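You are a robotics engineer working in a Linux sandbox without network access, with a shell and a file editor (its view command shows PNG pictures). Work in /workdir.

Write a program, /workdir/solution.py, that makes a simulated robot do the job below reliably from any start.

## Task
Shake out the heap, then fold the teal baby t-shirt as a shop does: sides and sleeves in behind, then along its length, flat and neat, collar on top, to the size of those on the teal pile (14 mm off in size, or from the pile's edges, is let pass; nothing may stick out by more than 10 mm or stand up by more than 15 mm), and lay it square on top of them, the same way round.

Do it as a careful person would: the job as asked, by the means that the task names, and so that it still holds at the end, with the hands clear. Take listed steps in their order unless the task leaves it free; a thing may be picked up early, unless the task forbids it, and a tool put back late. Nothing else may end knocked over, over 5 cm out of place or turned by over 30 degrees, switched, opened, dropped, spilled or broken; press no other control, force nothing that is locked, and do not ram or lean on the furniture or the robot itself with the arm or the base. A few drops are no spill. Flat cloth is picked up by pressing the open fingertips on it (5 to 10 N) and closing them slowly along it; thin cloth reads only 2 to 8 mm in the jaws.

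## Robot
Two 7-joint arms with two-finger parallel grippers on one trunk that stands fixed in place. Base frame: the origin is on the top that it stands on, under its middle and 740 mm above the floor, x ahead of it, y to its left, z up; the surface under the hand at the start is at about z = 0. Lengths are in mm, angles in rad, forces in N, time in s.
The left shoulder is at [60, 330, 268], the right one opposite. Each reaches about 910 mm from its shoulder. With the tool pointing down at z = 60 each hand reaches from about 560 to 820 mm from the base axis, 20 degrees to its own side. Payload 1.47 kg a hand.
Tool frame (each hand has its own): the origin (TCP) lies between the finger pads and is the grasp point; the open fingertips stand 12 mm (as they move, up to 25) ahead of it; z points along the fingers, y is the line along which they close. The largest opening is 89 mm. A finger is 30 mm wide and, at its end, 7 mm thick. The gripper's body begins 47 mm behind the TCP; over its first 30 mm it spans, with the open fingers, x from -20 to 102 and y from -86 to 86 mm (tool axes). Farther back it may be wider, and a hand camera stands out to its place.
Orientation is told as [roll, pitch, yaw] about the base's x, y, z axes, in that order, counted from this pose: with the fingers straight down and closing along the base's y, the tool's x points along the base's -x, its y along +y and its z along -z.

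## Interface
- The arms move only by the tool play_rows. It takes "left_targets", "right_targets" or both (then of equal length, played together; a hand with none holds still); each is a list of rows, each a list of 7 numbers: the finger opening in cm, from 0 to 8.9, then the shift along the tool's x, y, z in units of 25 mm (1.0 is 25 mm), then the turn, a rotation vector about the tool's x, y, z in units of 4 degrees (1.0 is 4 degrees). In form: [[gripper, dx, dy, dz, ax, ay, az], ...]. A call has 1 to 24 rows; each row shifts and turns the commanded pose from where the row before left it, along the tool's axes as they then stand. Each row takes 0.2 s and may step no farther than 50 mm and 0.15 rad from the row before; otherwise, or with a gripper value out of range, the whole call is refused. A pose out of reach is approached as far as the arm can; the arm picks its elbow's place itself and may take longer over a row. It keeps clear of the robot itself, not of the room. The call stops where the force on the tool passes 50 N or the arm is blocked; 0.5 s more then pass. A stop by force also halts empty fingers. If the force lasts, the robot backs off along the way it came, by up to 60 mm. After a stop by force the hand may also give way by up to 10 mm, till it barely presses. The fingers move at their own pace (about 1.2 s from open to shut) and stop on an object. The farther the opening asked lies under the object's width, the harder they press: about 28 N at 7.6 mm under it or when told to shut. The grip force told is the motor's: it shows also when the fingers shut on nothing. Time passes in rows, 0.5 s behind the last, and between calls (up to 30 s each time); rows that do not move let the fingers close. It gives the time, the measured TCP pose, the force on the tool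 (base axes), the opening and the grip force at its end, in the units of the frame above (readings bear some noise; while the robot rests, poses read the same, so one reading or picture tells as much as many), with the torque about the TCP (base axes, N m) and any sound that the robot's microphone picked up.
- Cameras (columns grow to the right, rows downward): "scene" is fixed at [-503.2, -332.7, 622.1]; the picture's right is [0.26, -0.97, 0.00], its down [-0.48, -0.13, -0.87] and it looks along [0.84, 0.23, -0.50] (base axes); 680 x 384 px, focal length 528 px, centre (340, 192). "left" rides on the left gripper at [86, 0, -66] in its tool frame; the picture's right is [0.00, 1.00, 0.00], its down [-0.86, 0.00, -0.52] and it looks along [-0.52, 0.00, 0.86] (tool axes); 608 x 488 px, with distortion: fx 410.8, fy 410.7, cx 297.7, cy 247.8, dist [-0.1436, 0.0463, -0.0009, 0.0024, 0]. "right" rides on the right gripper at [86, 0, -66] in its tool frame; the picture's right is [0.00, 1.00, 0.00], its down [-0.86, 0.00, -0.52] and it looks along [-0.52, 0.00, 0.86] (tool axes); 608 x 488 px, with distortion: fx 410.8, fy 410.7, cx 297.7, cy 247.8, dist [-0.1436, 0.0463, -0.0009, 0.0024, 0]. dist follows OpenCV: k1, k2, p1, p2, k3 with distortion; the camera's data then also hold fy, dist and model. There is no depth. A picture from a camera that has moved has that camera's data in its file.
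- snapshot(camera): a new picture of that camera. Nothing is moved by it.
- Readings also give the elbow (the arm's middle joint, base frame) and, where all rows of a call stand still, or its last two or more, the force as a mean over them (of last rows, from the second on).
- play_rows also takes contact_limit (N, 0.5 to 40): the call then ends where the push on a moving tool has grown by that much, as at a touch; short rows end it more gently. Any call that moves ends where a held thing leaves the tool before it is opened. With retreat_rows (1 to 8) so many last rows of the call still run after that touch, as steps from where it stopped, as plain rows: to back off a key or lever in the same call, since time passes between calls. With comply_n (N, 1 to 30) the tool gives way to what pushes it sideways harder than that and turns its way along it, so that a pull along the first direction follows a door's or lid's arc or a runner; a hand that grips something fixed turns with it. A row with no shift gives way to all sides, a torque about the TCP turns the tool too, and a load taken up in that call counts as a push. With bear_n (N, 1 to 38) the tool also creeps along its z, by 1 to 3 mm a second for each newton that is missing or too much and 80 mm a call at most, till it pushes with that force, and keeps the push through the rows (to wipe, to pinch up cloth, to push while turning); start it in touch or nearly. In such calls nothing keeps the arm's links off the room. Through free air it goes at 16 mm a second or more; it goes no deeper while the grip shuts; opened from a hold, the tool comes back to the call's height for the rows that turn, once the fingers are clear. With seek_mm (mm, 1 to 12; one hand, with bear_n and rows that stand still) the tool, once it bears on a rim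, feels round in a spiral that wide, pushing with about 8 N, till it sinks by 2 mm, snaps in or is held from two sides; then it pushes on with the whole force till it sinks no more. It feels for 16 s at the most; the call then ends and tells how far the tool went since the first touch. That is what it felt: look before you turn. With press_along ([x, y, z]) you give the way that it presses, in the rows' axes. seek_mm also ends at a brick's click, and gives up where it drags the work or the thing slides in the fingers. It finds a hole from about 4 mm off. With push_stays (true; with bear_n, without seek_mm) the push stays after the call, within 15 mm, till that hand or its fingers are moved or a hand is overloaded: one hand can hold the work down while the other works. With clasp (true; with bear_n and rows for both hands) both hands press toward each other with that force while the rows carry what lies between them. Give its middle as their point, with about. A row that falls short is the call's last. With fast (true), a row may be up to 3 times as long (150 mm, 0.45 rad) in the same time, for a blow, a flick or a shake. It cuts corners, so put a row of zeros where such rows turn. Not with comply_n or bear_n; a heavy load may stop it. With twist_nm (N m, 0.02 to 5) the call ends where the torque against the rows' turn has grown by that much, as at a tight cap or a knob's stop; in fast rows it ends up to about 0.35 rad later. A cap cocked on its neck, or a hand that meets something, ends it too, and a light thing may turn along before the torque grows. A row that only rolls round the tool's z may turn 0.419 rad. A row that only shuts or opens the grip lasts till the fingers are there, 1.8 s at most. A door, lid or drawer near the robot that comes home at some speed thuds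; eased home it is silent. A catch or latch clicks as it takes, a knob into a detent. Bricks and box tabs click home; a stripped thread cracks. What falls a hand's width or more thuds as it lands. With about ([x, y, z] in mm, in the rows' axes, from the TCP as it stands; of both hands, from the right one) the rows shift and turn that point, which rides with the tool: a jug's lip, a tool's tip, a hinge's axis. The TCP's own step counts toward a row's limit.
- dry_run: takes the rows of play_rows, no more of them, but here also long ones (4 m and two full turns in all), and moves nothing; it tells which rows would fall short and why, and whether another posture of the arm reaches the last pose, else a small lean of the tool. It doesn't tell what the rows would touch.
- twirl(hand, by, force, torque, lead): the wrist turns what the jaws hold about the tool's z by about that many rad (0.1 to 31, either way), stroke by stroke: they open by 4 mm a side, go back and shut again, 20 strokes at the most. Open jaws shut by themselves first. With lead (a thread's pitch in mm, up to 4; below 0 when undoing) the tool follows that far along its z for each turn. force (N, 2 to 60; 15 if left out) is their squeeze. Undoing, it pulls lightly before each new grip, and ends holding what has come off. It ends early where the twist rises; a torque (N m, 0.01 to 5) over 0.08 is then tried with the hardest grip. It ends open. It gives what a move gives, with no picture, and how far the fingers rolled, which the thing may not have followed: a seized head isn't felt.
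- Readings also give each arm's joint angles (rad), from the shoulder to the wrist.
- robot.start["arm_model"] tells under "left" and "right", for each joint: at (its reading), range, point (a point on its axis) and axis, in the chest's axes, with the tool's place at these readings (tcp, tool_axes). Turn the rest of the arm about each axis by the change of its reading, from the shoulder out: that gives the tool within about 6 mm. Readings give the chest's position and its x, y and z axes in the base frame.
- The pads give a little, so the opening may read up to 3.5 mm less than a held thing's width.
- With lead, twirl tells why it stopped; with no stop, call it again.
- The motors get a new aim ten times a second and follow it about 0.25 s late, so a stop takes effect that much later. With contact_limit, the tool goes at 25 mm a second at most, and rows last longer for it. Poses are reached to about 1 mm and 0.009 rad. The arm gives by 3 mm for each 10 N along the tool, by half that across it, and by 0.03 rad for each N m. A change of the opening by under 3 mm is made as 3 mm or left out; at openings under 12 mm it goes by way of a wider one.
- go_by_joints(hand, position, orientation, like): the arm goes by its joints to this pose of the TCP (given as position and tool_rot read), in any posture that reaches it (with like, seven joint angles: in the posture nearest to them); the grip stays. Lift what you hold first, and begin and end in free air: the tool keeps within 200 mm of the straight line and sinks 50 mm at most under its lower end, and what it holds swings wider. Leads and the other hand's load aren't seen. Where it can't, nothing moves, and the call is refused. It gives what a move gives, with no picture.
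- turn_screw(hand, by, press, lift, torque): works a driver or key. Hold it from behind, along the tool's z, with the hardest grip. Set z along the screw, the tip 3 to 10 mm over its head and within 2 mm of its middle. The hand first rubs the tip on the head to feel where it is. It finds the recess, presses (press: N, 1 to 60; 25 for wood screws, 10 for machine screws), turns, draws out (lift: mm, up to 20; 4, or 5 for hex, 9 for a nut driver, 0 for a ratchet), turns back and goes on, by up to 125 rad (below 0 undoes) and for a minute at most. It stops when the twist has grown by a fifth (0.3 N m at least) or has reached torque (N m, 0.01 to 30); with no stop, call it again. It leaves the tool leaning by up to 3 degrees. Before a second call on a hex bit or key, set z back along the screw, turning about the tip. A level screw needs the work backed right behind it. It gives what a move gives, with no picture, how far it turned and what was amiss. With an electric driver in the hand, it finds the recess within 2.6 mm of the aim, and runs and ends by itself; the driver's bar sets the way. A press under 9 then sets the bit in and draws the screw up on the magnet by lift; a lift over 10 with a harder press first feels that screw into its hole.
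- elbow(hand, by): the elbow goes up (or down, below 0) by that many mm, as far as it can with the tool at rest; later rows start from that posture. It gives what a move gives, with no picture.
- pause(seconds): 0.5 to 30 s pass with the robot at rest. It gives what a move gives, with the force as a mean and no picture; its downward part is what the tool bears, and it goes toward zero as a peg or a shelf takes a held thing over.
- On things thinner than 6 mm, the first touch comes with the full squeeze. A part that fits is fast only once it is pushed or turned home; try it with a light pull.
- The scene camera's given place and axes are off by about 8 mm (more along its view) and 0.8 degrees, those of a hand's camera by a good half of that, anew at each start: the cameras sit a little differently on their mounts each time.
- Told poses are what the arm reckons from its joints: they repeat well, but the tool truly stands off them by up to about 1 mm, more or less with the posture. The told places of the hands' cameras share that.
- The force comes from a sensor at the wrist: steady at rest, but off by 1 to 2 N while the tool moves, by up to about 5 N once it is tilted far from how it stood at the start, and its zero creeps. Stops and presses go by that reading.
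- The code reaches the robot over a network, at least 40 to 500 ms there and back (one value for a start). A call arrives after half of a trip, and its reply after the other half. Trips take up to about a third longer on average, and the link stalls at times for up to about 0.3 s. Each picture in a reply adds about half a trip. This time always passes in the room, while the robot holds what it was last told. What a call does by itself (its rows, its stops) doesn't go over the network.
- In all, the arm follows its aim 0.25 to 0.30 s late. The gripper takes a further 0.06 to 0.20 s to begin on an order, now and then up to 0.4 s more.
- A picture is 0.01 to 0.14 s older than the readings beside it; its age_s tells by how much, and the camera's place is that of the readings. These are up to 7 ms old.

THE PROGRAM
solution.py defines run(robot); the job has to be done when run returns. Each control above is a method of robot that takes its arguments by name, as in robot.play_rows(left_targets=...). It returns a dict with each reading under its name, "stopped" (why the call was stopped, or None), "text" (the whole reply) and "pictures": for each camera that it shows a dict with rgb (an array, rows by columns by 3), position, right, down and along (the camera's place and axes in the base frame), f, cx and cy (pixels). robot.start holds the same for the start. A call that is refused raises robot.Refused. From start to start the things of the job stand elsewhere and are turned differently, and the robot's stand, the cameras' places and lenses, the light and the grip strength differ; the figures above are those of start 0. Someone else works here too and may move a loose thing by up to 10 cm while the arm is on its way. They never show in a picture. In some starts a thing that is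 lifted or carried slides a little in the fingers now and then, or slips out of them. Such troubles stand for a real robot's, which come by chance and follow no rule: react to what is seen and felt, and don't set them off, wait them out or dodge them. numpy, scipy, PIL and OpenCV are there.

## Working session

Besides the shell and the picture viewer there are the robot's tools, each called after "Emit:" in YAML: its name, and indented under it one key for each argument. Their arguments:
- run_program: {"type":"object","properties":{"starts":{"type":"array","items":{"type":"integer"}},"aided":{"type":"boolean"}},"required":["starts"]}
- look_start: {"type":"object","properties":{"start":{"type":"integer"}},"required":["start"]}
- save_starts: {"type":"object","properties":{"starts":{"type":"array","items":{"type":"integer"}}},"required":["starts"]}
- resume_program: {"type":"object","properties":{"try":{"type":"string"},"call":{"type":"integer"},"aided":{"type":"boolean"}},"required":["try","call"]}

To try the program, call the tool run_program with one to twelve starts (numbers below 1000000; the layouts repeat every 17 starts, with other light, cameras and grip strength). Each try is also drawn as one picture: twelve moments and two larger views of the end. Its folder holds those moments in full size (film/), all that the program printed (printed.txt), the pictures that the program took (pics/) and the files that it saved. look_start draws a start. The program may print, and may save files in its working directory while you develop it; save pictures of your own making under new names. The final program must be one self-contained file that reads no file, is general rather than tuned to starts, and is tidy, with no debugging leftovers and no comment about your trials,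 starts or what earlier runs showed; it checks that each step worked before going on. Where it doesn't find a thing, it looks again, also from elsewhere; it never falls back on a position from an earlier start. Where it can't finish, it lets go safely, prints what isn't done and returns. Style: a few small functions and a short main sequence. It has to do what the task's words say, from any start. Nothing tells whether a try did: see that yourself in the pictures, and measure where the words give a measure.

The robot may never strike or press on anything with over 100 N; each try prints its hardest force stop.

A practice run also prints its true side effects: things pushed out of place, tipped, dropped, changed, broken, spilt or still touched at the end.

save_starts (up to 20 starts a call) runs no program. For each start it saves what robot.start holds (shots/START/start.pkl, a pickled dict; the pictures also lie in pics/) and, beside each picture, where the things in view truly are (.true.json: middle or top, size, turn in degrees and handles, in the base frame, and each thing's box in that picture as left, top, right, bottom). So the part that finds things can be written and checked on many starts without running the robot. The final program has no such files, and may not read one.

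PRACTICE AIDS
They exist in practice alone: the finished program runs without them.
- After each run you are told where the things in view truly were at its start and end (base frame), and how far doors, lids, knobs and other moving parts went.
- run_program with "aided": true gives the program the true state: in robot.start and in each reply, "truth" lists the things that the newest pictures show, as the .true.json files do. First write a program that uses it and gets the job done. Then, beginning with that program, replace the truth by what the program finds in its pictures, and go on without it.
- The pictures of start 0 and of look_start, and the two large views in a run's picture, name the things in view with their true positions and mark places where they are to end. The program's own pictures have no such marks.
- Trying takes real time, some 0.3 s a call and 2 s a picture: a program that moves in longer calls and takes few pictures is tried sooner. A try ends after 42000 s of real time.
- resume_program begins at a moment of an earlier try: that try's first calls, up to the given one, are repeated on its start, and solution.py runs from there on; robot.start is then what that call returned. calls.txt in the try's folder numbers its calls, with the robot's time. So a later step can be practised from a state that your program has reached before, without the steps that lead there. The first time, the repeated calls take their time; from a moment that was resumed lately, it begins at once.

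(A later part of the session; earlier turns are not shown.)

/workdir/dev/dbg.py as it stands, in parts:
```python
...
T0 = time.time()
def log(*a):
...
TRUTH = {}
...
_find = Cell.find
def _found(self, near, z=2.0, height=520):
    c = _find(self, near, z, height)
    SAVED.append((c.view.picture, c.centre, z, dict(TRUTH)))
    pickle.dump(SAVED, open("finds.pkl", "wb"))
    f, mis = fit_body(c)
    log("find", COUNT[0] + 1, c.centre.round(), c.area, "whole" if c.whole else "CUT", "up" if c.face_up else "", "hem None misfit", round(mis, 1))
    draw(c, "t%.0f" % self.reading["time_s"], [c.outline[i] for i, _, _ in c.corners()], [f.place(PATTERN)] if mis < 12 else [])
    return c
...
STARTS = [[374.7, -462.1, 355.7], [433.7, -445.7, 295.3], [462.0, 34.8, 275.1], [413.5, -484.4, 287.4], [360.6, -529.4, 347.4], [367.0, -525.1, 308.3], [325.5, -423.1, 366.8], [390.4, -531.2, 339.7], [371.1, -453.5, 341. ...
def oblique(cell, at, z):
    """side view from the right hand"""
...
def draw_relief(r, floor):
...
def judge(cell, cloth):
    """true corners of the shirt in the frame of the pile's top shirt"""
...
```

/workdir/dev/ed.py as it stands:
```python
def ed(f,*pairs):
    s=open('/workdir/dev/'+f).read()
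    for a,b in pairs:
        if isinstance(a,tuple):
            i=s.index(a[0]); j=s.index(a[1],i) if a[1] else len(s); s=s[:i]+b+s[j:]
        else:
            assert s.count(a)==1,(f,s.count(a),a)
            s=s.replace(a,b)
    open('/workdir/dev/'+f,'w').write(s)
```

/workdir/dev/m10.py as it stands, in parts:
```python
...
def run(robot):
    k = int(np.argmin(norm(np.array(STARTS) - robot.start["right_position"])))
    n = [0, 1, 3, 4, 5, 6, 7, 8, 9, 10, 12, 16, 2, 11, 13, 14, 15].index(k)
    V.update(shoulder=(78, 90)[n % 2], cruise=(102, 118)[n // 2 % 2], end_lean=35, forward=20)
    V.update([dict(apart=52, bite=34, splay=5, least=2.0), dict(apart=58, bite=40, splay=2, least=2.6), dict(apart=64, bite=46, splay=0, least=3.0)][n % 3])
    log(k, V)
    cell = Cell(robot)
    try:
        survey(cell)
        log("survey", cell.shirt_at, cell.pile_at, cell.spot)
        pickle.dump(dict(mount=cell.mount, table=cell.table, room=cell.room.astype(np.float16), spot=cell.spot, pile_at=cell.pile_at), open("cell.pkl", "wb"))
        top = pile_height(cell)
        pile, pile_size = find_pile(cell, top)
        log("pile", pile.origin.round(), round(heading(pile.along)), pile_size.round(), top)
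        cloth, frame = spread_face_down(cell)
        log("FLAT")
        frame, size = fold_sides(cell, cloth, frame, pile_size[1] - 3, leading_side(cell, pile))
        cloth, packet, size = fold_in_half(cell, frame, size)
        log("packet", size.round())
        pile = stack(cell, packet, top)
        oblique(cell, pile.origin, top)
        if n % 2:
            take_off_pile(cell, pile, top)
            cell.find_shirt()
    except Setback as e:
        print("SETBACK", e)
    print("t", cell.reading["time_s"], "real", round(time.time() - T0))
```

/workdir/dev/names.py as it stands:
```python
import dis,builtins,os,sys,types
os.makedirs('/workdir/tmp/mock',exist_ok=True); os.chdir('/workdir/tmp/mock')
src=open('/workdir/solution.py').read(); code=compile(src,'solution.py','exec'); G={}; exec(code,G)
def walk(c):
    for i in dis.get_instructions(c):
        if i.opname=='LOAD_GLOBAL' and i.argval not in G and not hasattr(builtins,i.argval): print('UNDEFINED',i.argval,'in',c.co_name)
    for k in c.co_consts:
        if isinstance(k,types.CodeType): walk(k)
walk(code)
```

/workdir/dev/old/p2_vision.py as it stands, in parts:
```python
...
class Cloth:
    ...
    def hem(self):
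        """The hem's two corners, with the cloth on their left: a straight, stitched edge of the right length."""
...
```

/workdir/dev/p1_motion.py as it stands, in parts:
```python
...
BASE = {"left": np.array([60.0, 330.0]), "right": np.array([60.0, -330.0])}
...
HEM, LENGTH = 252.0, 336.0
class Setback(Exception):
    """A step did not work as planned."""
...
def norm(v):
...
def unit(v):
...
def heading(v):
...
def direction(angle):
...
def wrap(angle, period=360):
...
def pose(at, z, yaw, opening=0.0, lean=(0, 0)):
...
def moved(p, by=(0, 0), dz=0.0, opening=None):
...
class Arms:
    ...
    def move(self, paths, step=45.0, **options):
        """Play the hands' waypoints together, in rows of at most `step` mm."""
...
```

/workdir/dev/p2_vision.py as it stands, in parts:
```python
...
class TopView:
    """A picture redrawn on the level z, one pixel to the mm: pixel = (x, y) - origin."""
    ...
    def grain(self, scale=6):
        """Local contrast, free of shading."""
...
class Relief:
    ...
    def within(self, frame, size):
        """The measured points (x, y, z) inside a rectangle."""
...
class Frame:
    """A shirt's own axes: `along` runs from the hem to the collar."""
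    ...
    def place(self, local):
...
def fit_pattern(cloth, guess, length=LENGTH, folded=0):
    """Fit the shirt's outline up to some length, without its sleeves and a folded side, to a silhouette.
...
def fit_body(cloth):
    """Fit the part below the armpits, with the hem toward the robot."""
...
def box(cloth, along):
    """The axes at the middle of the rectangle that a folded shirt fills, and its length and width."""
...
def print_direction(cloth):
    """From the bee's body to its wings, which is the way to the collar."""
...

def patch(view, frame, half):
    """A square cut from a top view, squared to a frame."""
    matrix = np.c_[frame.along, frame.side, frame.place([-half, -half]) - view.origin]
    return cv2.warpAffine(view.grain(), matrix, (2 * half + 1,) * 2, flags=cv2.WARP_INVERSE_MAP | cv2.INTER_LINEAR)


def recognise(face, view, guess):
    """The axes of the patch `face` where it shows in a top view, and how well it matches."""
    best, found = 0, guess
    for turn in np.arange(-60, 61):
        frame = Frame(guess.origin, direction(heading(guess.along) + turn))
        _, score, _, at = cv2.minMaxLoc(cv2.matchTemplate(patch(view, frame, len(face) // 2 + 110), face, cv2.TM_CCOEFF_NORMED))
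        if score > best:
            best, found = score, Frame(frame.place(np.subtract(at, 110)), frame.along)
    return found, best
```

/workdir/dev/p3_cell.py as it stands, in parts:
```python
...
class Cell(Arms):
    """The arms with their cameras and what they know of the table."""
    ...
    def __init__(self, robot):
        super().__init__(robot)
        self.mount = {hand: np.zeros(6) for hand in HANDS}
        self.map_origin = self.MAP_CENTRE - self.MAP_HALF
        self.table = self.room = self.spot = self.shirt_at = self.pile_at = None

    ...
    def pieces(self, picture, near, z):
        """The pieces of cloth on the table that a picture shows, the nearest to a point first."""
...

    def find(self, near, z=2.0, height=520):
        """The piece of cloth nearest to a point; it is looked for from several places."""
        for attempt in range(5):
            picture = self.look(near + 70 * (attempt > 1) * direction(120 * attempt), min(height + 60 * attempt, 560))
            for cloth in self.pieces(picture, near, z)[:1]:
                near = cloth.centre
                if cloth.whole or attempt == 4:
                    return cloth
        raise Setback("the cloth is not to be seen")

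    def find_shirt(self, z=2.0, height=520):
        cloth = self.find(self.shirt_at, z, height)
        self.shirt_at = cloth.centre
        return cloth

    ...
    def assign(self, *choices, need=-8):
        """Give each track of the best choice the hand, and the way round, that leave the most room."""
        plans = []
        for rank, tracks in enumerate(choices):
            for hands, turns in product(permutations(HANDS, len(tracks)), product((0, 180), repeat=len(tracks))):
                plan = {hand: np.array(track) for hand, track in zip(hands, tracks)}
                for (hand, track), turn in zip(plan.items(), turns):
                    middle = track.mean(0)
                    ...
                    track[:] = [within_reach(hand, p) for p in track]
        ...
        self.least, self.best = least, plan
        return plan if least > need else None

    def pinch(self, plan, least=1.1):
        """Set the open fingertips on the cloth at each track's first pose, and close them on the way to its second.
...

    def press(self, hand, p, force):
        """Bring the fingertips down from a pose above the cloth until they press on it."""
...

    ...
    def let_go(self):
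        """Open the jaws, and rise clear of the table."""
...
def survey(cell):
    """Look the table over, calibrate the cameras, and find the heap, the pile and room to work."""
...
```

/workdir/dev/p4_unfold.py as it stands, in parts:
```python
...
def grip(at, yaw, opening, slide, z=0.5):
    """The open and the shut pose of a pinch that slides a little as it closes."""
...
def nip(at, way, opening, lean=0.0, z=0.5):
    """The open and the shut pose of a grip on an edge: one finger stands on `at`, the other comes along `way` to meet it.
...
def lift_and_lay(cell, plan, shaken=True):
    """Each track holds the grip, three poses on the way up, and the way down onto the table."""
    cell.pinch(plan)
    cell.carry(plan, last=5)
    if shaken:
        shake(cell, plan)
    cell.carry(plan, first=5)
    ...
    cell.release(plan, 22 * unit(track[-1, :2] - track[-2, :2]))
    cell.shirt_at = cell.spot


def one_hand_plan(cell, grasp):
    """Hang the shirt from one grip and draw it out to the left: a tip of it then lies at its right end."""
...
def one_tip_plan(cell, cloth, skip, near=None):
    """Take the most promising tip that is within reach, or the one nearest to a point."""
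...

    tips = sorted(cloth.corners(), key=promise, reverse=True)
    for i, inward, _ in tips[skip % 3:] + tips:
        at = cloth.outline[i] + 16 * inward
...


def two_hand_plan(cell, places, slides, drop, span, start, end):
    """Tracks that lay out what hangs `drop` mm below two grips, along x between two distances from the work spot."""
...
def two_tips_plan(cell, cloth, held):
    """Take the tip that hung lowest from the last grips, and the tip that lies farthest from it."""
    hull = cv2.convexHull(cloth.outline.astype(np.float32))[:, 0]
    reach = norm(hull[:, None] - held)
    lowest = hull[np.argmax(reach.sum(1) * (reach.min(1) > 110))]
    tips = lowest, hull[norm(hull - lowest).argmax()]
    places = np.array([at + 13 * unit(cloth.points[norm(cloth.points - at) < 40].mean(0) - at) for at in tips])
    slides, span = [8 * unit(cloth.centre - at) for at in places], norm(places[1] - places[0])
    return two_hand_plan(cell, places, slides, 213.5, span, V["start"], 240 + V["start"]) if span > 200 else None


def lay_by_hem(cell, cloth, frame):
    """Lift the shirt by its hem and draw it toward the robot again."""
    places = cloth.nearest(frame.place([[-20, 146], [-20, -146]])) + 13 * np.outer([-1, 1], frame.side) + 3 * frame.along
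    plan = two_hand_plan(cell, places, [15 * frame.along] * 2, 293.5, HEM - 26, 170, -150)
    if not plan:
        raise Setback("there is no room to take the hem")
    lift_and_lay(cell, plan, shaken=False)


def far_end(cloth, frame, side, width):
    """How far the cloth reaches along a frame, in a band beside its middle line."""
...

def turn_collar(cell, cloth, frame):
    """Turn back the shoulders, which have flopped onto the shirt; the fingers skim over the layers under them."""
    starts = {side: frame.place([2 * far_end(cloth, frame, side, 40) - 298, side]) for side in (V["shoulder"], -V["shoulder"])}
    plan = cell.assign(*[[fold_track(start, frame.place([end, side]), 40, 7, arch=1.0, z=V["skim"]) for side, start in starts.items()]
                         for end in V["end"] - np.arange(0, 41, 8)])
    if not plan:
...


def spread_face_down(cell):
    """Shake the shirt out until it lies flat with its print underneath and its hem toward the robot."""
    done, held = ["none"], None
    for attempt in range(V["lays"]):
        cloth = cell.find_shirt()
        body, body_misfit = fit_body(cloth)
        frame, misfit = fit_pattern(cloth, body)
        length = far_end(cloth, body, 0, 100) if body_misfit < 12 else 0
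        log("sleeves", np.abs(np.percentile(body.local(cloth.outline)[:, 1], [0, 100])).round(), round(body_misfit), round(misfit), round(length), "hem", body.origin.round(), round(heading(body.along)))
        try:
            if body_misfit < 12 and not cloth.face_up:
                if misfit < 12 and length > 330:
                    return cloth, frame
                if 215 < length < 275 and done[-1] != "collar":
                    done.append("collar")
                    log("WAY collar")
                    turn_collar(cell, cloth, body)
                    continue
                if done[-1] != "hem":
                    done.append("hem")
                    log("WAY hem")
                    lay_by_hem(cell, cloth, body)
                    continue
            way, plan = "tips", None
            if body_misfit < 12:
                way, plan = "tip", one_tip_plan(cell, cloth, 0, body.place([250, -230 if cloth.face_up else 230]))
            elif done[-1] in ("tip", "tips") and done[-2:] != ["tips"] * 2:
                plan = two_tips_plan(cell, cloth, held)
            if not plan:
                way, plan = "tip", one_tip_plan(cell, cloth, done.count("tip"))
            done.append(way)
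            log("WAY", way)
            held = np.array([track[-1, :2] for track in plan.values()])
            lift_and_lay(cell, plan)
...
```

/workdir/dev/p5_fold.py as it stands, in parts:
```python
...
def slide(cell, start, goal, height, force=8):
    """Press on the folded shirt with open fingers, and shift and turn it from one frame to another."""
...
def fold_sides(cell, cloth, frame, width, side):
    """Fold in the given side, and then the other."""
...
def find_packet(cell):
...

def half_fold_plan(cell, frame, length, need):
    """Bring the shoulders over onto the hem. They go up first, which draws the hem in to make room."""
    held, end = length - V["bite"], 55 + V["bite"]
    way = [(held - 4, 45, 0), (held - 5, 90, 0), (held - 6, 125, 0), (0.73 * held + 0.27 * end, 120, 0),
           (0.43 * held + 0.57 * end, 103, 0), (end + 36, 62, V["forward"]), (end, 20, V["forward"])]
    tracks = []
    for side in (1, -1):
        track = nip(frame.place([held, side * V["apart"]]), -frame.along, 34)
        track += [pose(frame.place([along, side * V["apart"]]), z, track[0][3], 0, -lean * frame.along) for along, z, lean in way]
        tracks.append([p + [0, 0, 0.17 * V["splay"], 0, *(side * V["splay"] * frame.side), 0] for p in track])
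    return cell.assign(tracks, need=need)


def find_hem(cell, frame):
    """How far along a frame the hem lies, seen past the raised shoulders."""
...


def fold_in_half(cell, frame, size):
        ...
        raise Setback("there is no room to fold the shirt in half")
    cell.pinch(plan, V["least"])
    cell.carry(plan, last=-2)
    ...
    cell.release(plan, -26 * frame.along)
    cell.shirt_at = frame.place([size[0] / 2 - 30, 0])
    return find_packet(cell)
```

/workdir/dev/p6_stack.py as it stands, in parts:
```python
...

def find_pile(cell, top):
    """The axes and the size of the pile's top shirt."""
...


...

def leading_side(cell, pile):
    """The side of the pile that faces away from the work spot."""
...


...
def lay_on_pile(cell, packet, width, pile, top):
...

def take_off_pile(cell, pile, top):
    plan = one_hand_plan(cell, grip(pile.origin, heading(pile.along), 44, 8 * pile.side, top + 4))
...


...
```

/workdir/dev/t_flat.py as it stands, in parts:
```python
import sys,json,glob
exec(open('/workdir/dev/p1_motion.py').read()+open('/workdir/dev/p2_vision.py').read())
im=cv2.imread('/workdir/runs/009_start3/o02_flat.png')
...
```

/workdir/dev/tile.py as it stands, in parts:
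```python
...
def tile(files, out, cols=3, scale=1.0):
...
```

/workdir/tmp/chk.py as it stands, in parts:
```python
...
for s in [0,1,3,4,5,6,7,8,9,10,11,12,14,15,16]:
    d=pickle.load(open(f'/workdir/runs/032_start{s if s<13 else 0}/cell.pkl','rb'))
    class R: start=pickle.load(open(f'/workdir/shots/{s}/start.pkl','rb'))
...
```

View /workdir/tmp/t.png

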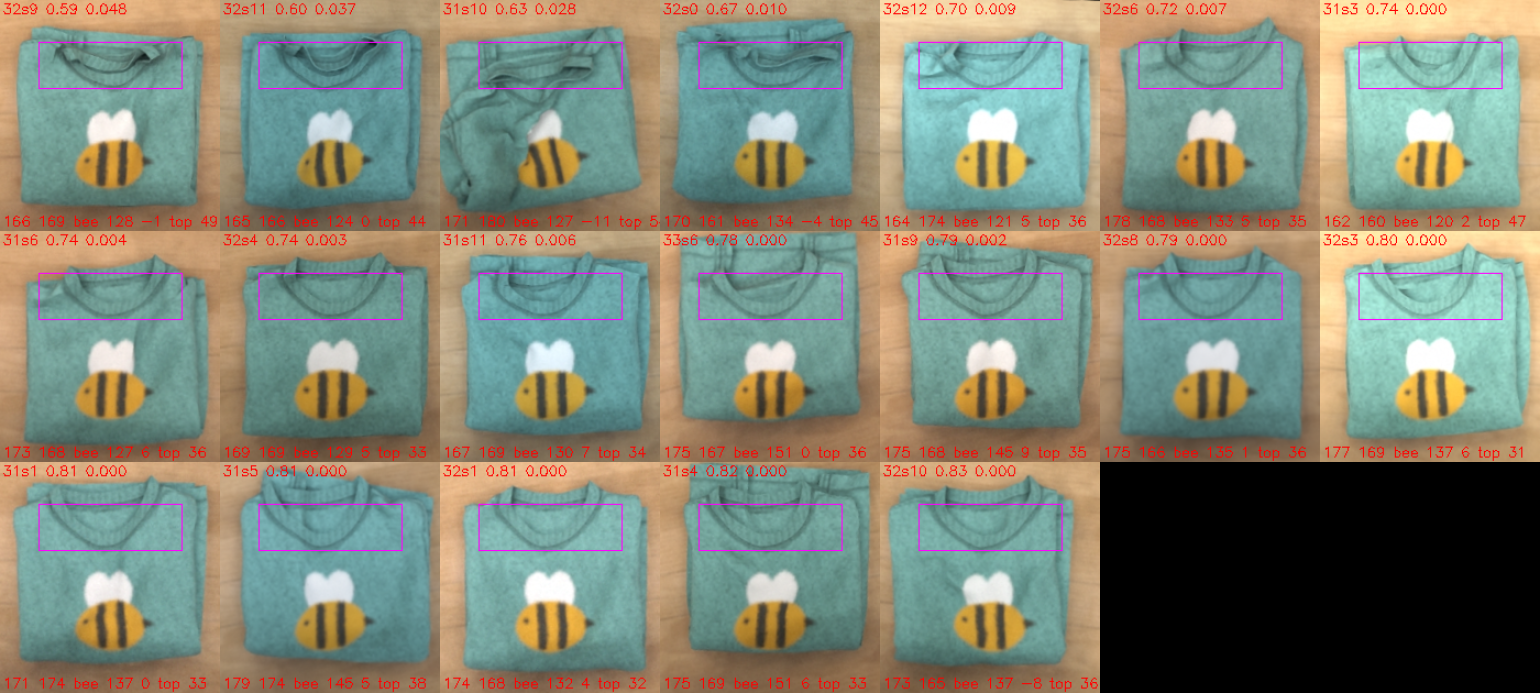

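```bash
cd /workdir/dev
python3 - <<'E'
from ed import ed
ed('p2_vision.py',
('''def patch(view, frame, half):
    """A square cut from a top view, squared to a frame."""
    matrix = np.c_[frame.along, frame.side, frame.place([-half, -half]) - view.origin]
    return cv2.warpAffine(view.grain(), matrix, (2 * half + 1,) * 2, flags=cv2.WARP_INVERSE_MAP | cv2.INTER_LINEAR)
''','''def patch(view, frame, along, side, layer=None):
    """The grain, or another layer, of a top view between two distances along a frame and to both its sides."""
    matrix = np.c_[frame.along, frame.side, frame.place([along[0], -side]) - view.origin]
    return cv2.warpAffine(view.grain() if layer is None else layer, matrix, (round(along[1] - along[0]), 2 * side),
                          flags=cv2.WARP_INVERSE_MAP | cv2.INTER_LINEAR)
'''),
('''        _, score, _, at = cv2.minMaxLoc(cv2.matchTemplate(patch(view, frame, len(face) // 2 + 110), face, cv2.TM_CCOEFF_NORMED))
''','''        _, score, _, at = cv2.minMaxLoc(cv2.matchTemplate(patch(view, frame, (-half, half), half), face, cv2.TM_CCOEFF_NORMED))
'''),
('''    best, found = 0, guess
    for turn in np.arange(-60, 61):''','''    best, found, half = 0, guess, len(face) // 2 + 110
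    for turn in np.arange(-30, 31):'''))
ed('p3_cell.py',
('''self.spot = self.shirt_at = self.pile_at = None''','''self.spot = self.shirt_at = self.pile_at = self.pile_top = None'''),
('''    def find(self, near, z=2.0, height=520):
        """The piece of cloth nearest to a point; it is looked for from several places."""''',
'''    def find(self, near, z, height, not_at=np.inf):
        """The piece of cloth nearest to a point; it is looked for from several places."""'''),
('''            for cloth in self.pieces(picture, near, z)[:1]:''','''            for cloth in [c for c in self.pieces(picture, near, z) if norm(c.centre - not_at) > 25][:1]:'''),
('''        cloth = self.find(self.shirt_at, z, height)''','''        cloth = self.find(self.shirt_at, z, height, self.pile_at)'''),
('''    def press(self, hand, p, force):''','''    def press(self, hand, p, force):'''))
ed('dbg.py',('def _found(self, near, z=2.0, height=520):\n    c = _find(self, near, z, height)','def _found(self, near, z, height, *a):\n    c = _find(self, near, z, height, *a)'))
ed('p4_unfold.py',
('''span, V["start"], 240 + V["start"])''','''span, -172, 68)'''),
(('def turn_collar','zzzz') if 0 else '''for side in (V["shoulder"], -V["shoulder"])}''','''for side in (77, -77)}'''),
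('''z=V["skim"])''','''z=6)'''),
('''for end in V["end"] - np.arange(0, 41, 8)])''','''for end in range(313, 272, -8)])'''),
('''def turn_collar(''','''def collar_on_top(cloth, frame):
    """Whether the shoulders have flopped onto the shirt, so that the collar's seams show on it."""
    length = far_end(cloth, frame, 0, 100)
    collar, plain = (cv2.GaussianBlur(patch(cloth.view, frame, (at - 25, at + 25), 25), (0, 0), 1).std() for at in (2 * length - 312, 80))
    return 222 < length < 256 and collar > 1.7 * plain


def turn_collar('''))
s=open('p4_unfold.py').read()
s=s[:s.index('def spread_face_down')]+'''def spread_face_down(cell):
    """Shake the shirt out until it lies flat with its print underneath and its hem toward the robot."""
    last = held = None
    for attempt in range(12):
        cloth = cell.find_shirt()
        body, body_misfit = fit_body(cloth)
        frame, misfit = fit_pattern(cloth, body)
        face_down = body_misfit < 12 and not cloth.face_up
        log("sleeves", np.abs(np.percentile(body.local(cloth.outline)[:, 1], [0, 100])).round(), round(body_misfit), round(misfit), round(far_end(cloth, body, 0, 100)) if face_down else 0, "hem", body.origin.round(), round(heading(body.along)))
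        if face_down and misfit < 12 and far_end(cloth, body, 0, 100) > LENGTH - 6:
            return cloth, frame
        try:
            if face_down and last == "two tips" and collar_on_top(cloth, body):
                log("WAY collar")
                last = "collar"
                turn_collar(cell, cloth, body)
            elif face_down and last != "hem":
                log("WAY hem")
                last = "hem"
                lay_by_hem(cell, cloth, body)
            elif last == "one tip" and body_misfit >= 12:
                log("WAY tips")
                last, held = "two tips", lift_and_lay(cell, two_tips_plan(cell, cloth, held))
            else:
                log("WAY tip")
                sleeve = body.place([250, 230 if face_down else -230]) if body_misfit < 12 else held if last == "two tips" else None
                last, held = "one tip", lift_and_lay(cell, one_tip_plan(cell, cloth, attempt, sleeve))
        except Setback as e:
            log("  SETBACK", e)
            last = None
            cell.let_go()
    raise Setback("the shirt would not spread out flat")
'''
open('p4_unfold.py','w').write(s)
ed('p4_unfold.py',
('''    """Each track holds the grip, three poses on the way up, and the way down onto the table."""
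''','''    """Each track holds the grip, three poses on the way up, and the way down onto the table.
    Gives the place where the hand on the right lets go."""
    if not plan:
        raise Setback("there is no room to lift the shirt")
'''),
('''    cell.shirt_at = cell.spot

''','''    cell.shirt_at = cell.spot
    return min((track[-1, :2] for track in plan.values()), key=lambda at: at[1])

'''),
('''    for i, inward, _ in tips[skip % 3:] + tips:''','''    for i, inward, _ in tips[skip % 3 * (near is None):] + tips:'''),
('''            return plan
    raise Setback("no tip of the shirt is within reach")
''','''            return plan
'''),
('''    """Take the tip that hung lowest from the last grips, and the tip that lies farthest from it."""
    hull = cv2.convexHull(cloth.outline.astype(np.float32))[:, 0]
    reach = norm(hull[:, None] - held)
    lowest = hull[np.argmax(reach.sum(1) * (reach.min(1) > 110))]
    tips = lowest, hull[norm(hull - lowest).argmax()]
''','''    """Take the tip that hung lowest from the last grip, and the tip that lies farthest from it."""
    lowest = cloth.outline[norm(cloth.outline - held).argmax()]
    tips = lowest, cloth.outline[norm(cloth.outline - lowest).argmax()]
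'''),
('''    plan = two_hand_plan(cell, places, [15 * frame.along] * 2, 293.5, HEM - 26, 170, -150)
    if not plan:
        raise Setback("there is no room to take the hem")
    lift_and_lay(cell, plan, shaken=False)''','''    lift_and_lay(cell, two_hand_plan(cell, places, [15 * frame.along] * 2, 293.5, HEM - 26, 170, -150), shaken=False)'''))
ed('p5_fold.py',
(('def half_fold_plan','def find_hem'),'''def half_fold_plan(cell, frame, length, need):
    """Bring the shoulders over onto the hem. They go up first, which draws the hem in by about 45 mm."""
    held, end = length - 46, V["land"]
    way = [(held - 4, 45), (held - 5, 90), (held - 6, 125), (0.73 * held + 0.27 * end, 120),
           (0.43 * held + 0.57 * end, 103), (end + 36, 62), (end, 20)]
    grips = {side: nip(frame.place([held, side]), -frame.along, 34) for side in (64, -64)}
    return cell.assign([track + [pose(frame.place([along, side]), z, track[0][3]) for along, z in way]
                        for side, track in grips.items()], need=need)


'''),
('V["least"]','3.0'),
('''    cell.shirt_at = frame.place([size[0] / 2 - 30, 0])
    return find_packet(cell)
''','''    cell.shirt_at = frame.place([hem + size[0] / 4, 0])


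def turn_round(cell):
    """Turn the folded shirt on the table until its collar points away from the robot."""
    stage = Frame(cell.spot - [15, 20], [1, 0])
    for _ in range(3):
        cloth, packet, size = find_packet(cell)
        log("packet", packet.origin.round(), round(heading(packet.along)), size.round())
        if abs(heading(packet.along)) < 12:
            return cloth, packet, size
        slide(cell, packet, stage, 42)
        cell.shirt_at = stage.origin
    raise Setback("the folded shirt would not turn")


def check_packet(cloth, packet, size, wanted):
    """The size must be the pile's, and the collar must lie out flat, without deep shadows."""
    bee = Frame(cloth.yellow.mean(0), packet.along)
    collar, chest = (patch(cloth.view, bee, along, 65, cloth.view.light) for along in ((72, 115), (40, 60)))
    log("staged", (size - wanted).round(), "collar", round(np.percentile(collar, 3) / np.median(chest), 2), "bee", (size[0] / 2 - packet.local(bee.origin)[0]).round())
    if np.abs(size - wanted).max() > 12:
        raise Setback("the folded shirt is not of the pile's size")
    if np.percentile(collar, 3) < 0.69 * np.median(chest):
        raise Setback("the collar does not lie flat")
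'''))
s=open('p6_stack.py').read()
s=s[:s.index('def take_off_pile')]+'''def misfit_on_pile(cell, face, pile, size):
    """The axes of the shirt on the pile, and how far its outline stands out beyond the pile's on each side."""
    cloth = cell.find(pile.origin, cell.pile_top + 10, 380)
    now, likeness = recognise(face, TopView(cloth.view.picture, pile.origin, cell.pile_top + 22), pile)
    local = pile.local(cloth.outline)
    beyond = np.r_[local.max(0), -local.min(0)] - np.tile(size / 2, 2)
    log("ON PILE", pile.local(now.origin).round(), round(wrap(heading(now.along) - heading(pile.along))), round(likeness, 2), "beyond", beyond.round())
    judge(cell, cloth)
    if likeness < 0.55:
        raise Setback("the shirt has lost its shape on the way to the pile")
    return now, beyond


def square_up(cell, face, pile, size):
    """Shift and turn the shirt on the pile, a little farther than it is off, since its layers give."""
    for attempt in range(3):
        now, beyond = misfit_on_pile(cell, face, pile, size)
        shift, turn = pile.origin - now.origin, wrap(heading(pile.along) - heading(now.along))
        if attempt == 2 or abs(turn) < 3.5 and np.abs(pile.local(now.origin)).max() < 6:
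            return
        goal = Frame(pile.origin + 5 * unit(shift) * (norm(shift) > 4), direction(heading(pile.along) + 2 * np.sign(turn) * (abs(turn) > 2)))
        slide(cell, now, goal, cell.pile_top + 42, 5)


def pat_flat(cell, pile, size):
    """Press down what stands up on the shirt."""
    for attempt in range(5):
        relief = cell.relief(pile.origin, cell.pile_top)
        points = relief.within(pile, size - 16) - [0, 0, cell.pile_top]
        peak = points[points[:, 2] >= np.percentile(points[:, 2], 99)]
        *at, height = peak[norm(peak[:, :2] - np.median(peak[:, :2], axis=0)).argmin()]
        log("RELIEF", np.percentile(points[:, 2], [10, 50, 90, 99.5]).round(), pile.local(at).round(), "true", TRUTH.get("top_z", 0) - 40)
        draw_relief(relief, cell.pile_top)
        if attempt == 4 or height < min(31, np.median(points[:, 2]) + 13):
            break
        out = at - min(BASE.values(), key=lambda base: norm(at - base))
        pat = pose(at, cell.pile_top + 45, heading(pile.along), 20, np.clip((215 - norm(out)) / 4, 0, 22) * unit(out))
        for hand, track in (cell.assign([[pat]], need=3) or {}).items():
            cell.press(hand, track[0], 10)
            cell.move({hand: moved(cell.at[hand], dz=90)})


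def clear_pile(cell):
    """Lift the shirt off the pile if it lies there."""
    if height_of_pile(cell) > cell.pile_top + 6:
        lift_and_lay(cell, one_hand_plan(cell, grip(cell.pile_at, 90, 44, np.array([8, 0]), cell.pile_top + 4)))


def stack(cell):
    pile, size = find_pile(cell)
    cloth, packet, packet_size = turn_round(cell)
    try:
        check_packet(cloth, packet, packet_size, size)
    except Setback as e:
        log("WOULD REDO", e)
    face = patch(TopView(cloth.view.picture, packet.origin, 22), packet, (-65, 65), 65)
    cell.shirt_at = (packet.origin + pile.origin) / 2
    lay_on_pile(cell, packet, packet_size[1], pile, cell.pile_top)
    square_up(cell, face, pile, size)
    pat_flat(cell, pile, size)
    misfit_on_pile(cell, face, pile, size)
'''
open('p6_stack.py','w').write(s)
ed('p6_stack.py',
(('def find_pile','def leading_side'),'''def height_of_pile(cell):
    return np.percentile(cell.relief(cell.pile_at, 20).within(Frame(cell.pile_at, [1, 0]), [120, 120])[:, 2], 90)


def find_pile(cell):
    """The axes and the size of the pile's top shirt."""
    if cell.pile_top is None:
        cell.pile_at = cell.find(cell.pile_at, 30, 380).centre
        cell.pile_top = height_of_pile(cell)
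    cloth = cell.find(cell.pile_at, cell.pile_top - 20, 330)
    cell.pile_at = cloth.centre
    return box(cloth, print_direction(cloth))


'''))
E
cat > m11.py <<'E'
V = dict(over=13, end_lean=35, land=101)
def run(robot):
    k = int(np.argmin(norm(np.array(STARTS) - robot.start["right_position"])))
    n = [0, 1, 3, 4, 5, 6, 7, 8, 9, 10, 12, 16, 2, 11, 13, 14, 15].index(k)
    V.update(cruise=(102, 118)[n // 2 % 2])
    log(k, V)
    cell = Cell(robot)
    try:
        survey(cell)
        log("survey", cell.shirt_at, cell.pile_at, cell.spot)
        pickle.dump(dict(mount=cell.mount, table=cell.table, room=cell.room.astype(np.float16), spot=cell.spot, pile_at=cell.pile_at), open("cell.pkl", "wb"))
        pile, size = find_pile(cell)
        log("pile", pile.origin.round(), round(heading(pile.along)), size.round(), cell.pile_top)
        cloth, frame = spread_face_down(cell)
        log("FLAT")
        fold_in_half(cell, *fold_sides(cell, cloth, frame, size[1] - 6, leading_side(cell, pile)))
        stack(cell)
        oblique(cell, cell.pile_at, cell.pile_top)
        if n % 2:
            clear_pile(cell)
            cell.find_shirt()
    except Setback as e:
        print("SETBACK", e)
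    print("t", cell.reading["time_s"], "real", round(time.time() - T0))
E
cd ..; dev/build.sh m11.py; python3 dev/mock.py 4 032_start4:0~20,19,11,20,21,25,25,25,27,28,29,30,31,32,33,34,25,25,33,34,12,12,12 2>&1 | tail; grep -v "^  mv" tmp/mock/log.txt | cut -c1-150 | tail -42; sed -n '/def relief/,/def posts/p' dev/p3_cell.py
```

```text
    result = _quantile(arr,
                       quantiles=q,
    ...<2 lines>...
                       out=out,
                       weights=wgt)
    slices_having_nans = np.isnan(arr[-1, ...])
                                  ~~~^^^^^^^^^
IndexError: index -1 is out of bounds for axis 0 with size 0
  assign least 13 {'right': [381.0, -181.0, 0.0, 365.0], 'left': [148.0, -139.0, 0.0, 5.0]}
find 7 [281.  25.] 74108 whole  hem None misfit 25.2
edges [[-82, 126], [-80, 128], [-79, 127], [-81, 126], [-82, 126], [-82, 174], [-86, 199], [-88, 156]]
  assign least 10 {'left': [347.0, 188.0, 0.0, 5.0], 'right': [145.0, 104.0, 0.0, 185.0]}
find 8 [280.   2.] 55796 whole  hem None misfit 46.2
strip [343. 165.] [112.  -9.] [[-84, 81], [-83, 84], [-81, 84], [-83, 83], [-83, 82], [-82, 83], [-84, 83], [-85, 82]]
  assign least -18 None
  assign least 18 {'right': [202.0, -3.0, 36.0, 183.0]}
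find 9 [235.  -1.] 54807 whole  hem None misfit 46.9
strip [342. 165.] [ 69. -13.] [[-81, 82], [-81, 84], [-80, 84], [-82, 83], [-83, 82], [-81, 83], [-84, 83], [-85, 82]]
  assign least 2 {'left': [378.0, 72.0, 0.0, 274.0], 'right': [386.0, -56.0, 0.0, 94.0]}
hem at 1 [ 70. -13.]
find 10 [ 215. -592.] 26793 whole up hem None misfit 47.1
find 11 [186.  -6.] 26430 whole up hem None misfit 46.6
packet [183.  -6.] -177 [164. 168.]
  assign least 17 {'right': [183.0, -6.0, 42.0, 93.0]}
find 12 [234.   2.] 27486 whole up hem None misfit 47.6
packet [236.   1.] -7 [169. 170.]
staged [-9.  6.] collar 0.73 bee 130.0
  assign least 1 {'right': [227.0, -71.0, 7.0, 173.0]}
T   piles []
T   piles []
T   piles []
find 13 [ 216. -577.] 34418 whole up hem None misfit 38.6
ON PILE [-3. -7.] 4 0.87 beyond [-1. 69.  1. 14.]
  assign least 21 {'right': [211.0, -598.0, 78.0, 73.0]}
find 15 [ 216. -577.] 34418 whole up hem None misfit 38.6
ON PILE [-3. -7.] 4 0.87 beyond [-1. 69.  1. 14.]
  assign least 21 {'right': [211.0, -598.0, 78.0, 73.0]}
find 17 [ 216. -577.] 34418 whole up hem None misfit 38.6
ON PILE [-3. -7.] 4 0.87 beyond [-1. 69.  1. 14.]
RELIEF [12. 16. 30. 38.] [ 58. -62.] true -40
  assign least 37 {'right': [248.0, -671.0, 82.0, -21.0]}
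RELIEF [10. 15. 26. 32.] [-54. -51.] true -40
  assign least 37 {'right': [147.0, -621.0, 82.0, -21.0]}
RELIEF [14. 16. 26. 32.] [ 61. -65.] true -40
  assign least 37 {'right': [249.0, -675.0, 82.0, -21.0]}
RELIEF [ 9. 14. 20. 27.] [ 63. -66.] true -40
  assign least 37 {'right': [251.0, -676.0, 82.0, -21.0]}
RELIEF [-9.  0. 62. 62.] [-5.  3.] true -40
find 24 [ 217. -580.] 34114 whole up hem None misfit 42.7
ON PILE [  2. -11.] 4 0.93 beyond [ 1. 62.  1. 13.]
    def relief(self, at, floor):
        """Two pictures from side by side, and the height of everything round a point."""
        return Relief([self.look(at + [25, aside], floor + 315, 24) for aside in (45, -45)], at, floor)

    def posts(self):
```

```bash
cd /workdir; ls dev; cat dev/build.sh; wc -l dev/p*.py dev/m11.py dev/dbg.py
```

```text
build.sh
collar.py
crop.py
data.py
dbg.py
e1.py
e10.py
e11.py
e12.py
e2.py
e3.py
e4.py
e5.py
e6.py
e7.py
e8.py
e9.py
ed.py
lib0.py
m1.py
m10.py
m11.py
m2.py
m3.py
m4.py
m5.py
m6.py
m7.py
m8.py
m9.py
mk.sh
mock.py
names.py
old
p1_motion.py
p2_vision.py
p3_cell.py
p4_unfold.py
p5_fold.py
p6_stack.py
seq.sh
sheet.py
sheet.sh
showpk.py
smoke.sh
t_body.py
t_cal.py
t_col.py
t_cuff.py
t_flap.py
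t_flat.py
t_h.py
t_heap.py
t_heap2.py
t_hem.py
t_hem0.py
t_hem2.py
t_neck.py
t_p4.py
t_pile.py
t_plan.py
t_print.py
t_rel.py
t_room.py
t_survey.py
t_yel.py
tile.py
x0.py
x1.py
x2.py
x3.py
x4.py
#!/bin/bash
# build.sh main.py  -> debug build
cd /workdir/dev; cat p[1-8]_*.py dbg.py "$@" > ../solution.py; python3 -c "import ast;ast.parse(open('/workdir/solution.py').read())"
python3 /workdir/dev/names.py
  222 dev/p1_motion.py
  273 dev/p2_vision.py
  200 dev/p3_cell.py
  149 dev/p4_unfold.py
  137 dev/p5_fold.py
  118 dev/p6_stack.py
   24 dev/m11.py
  118 dev/dbg.py
 1241 total
```

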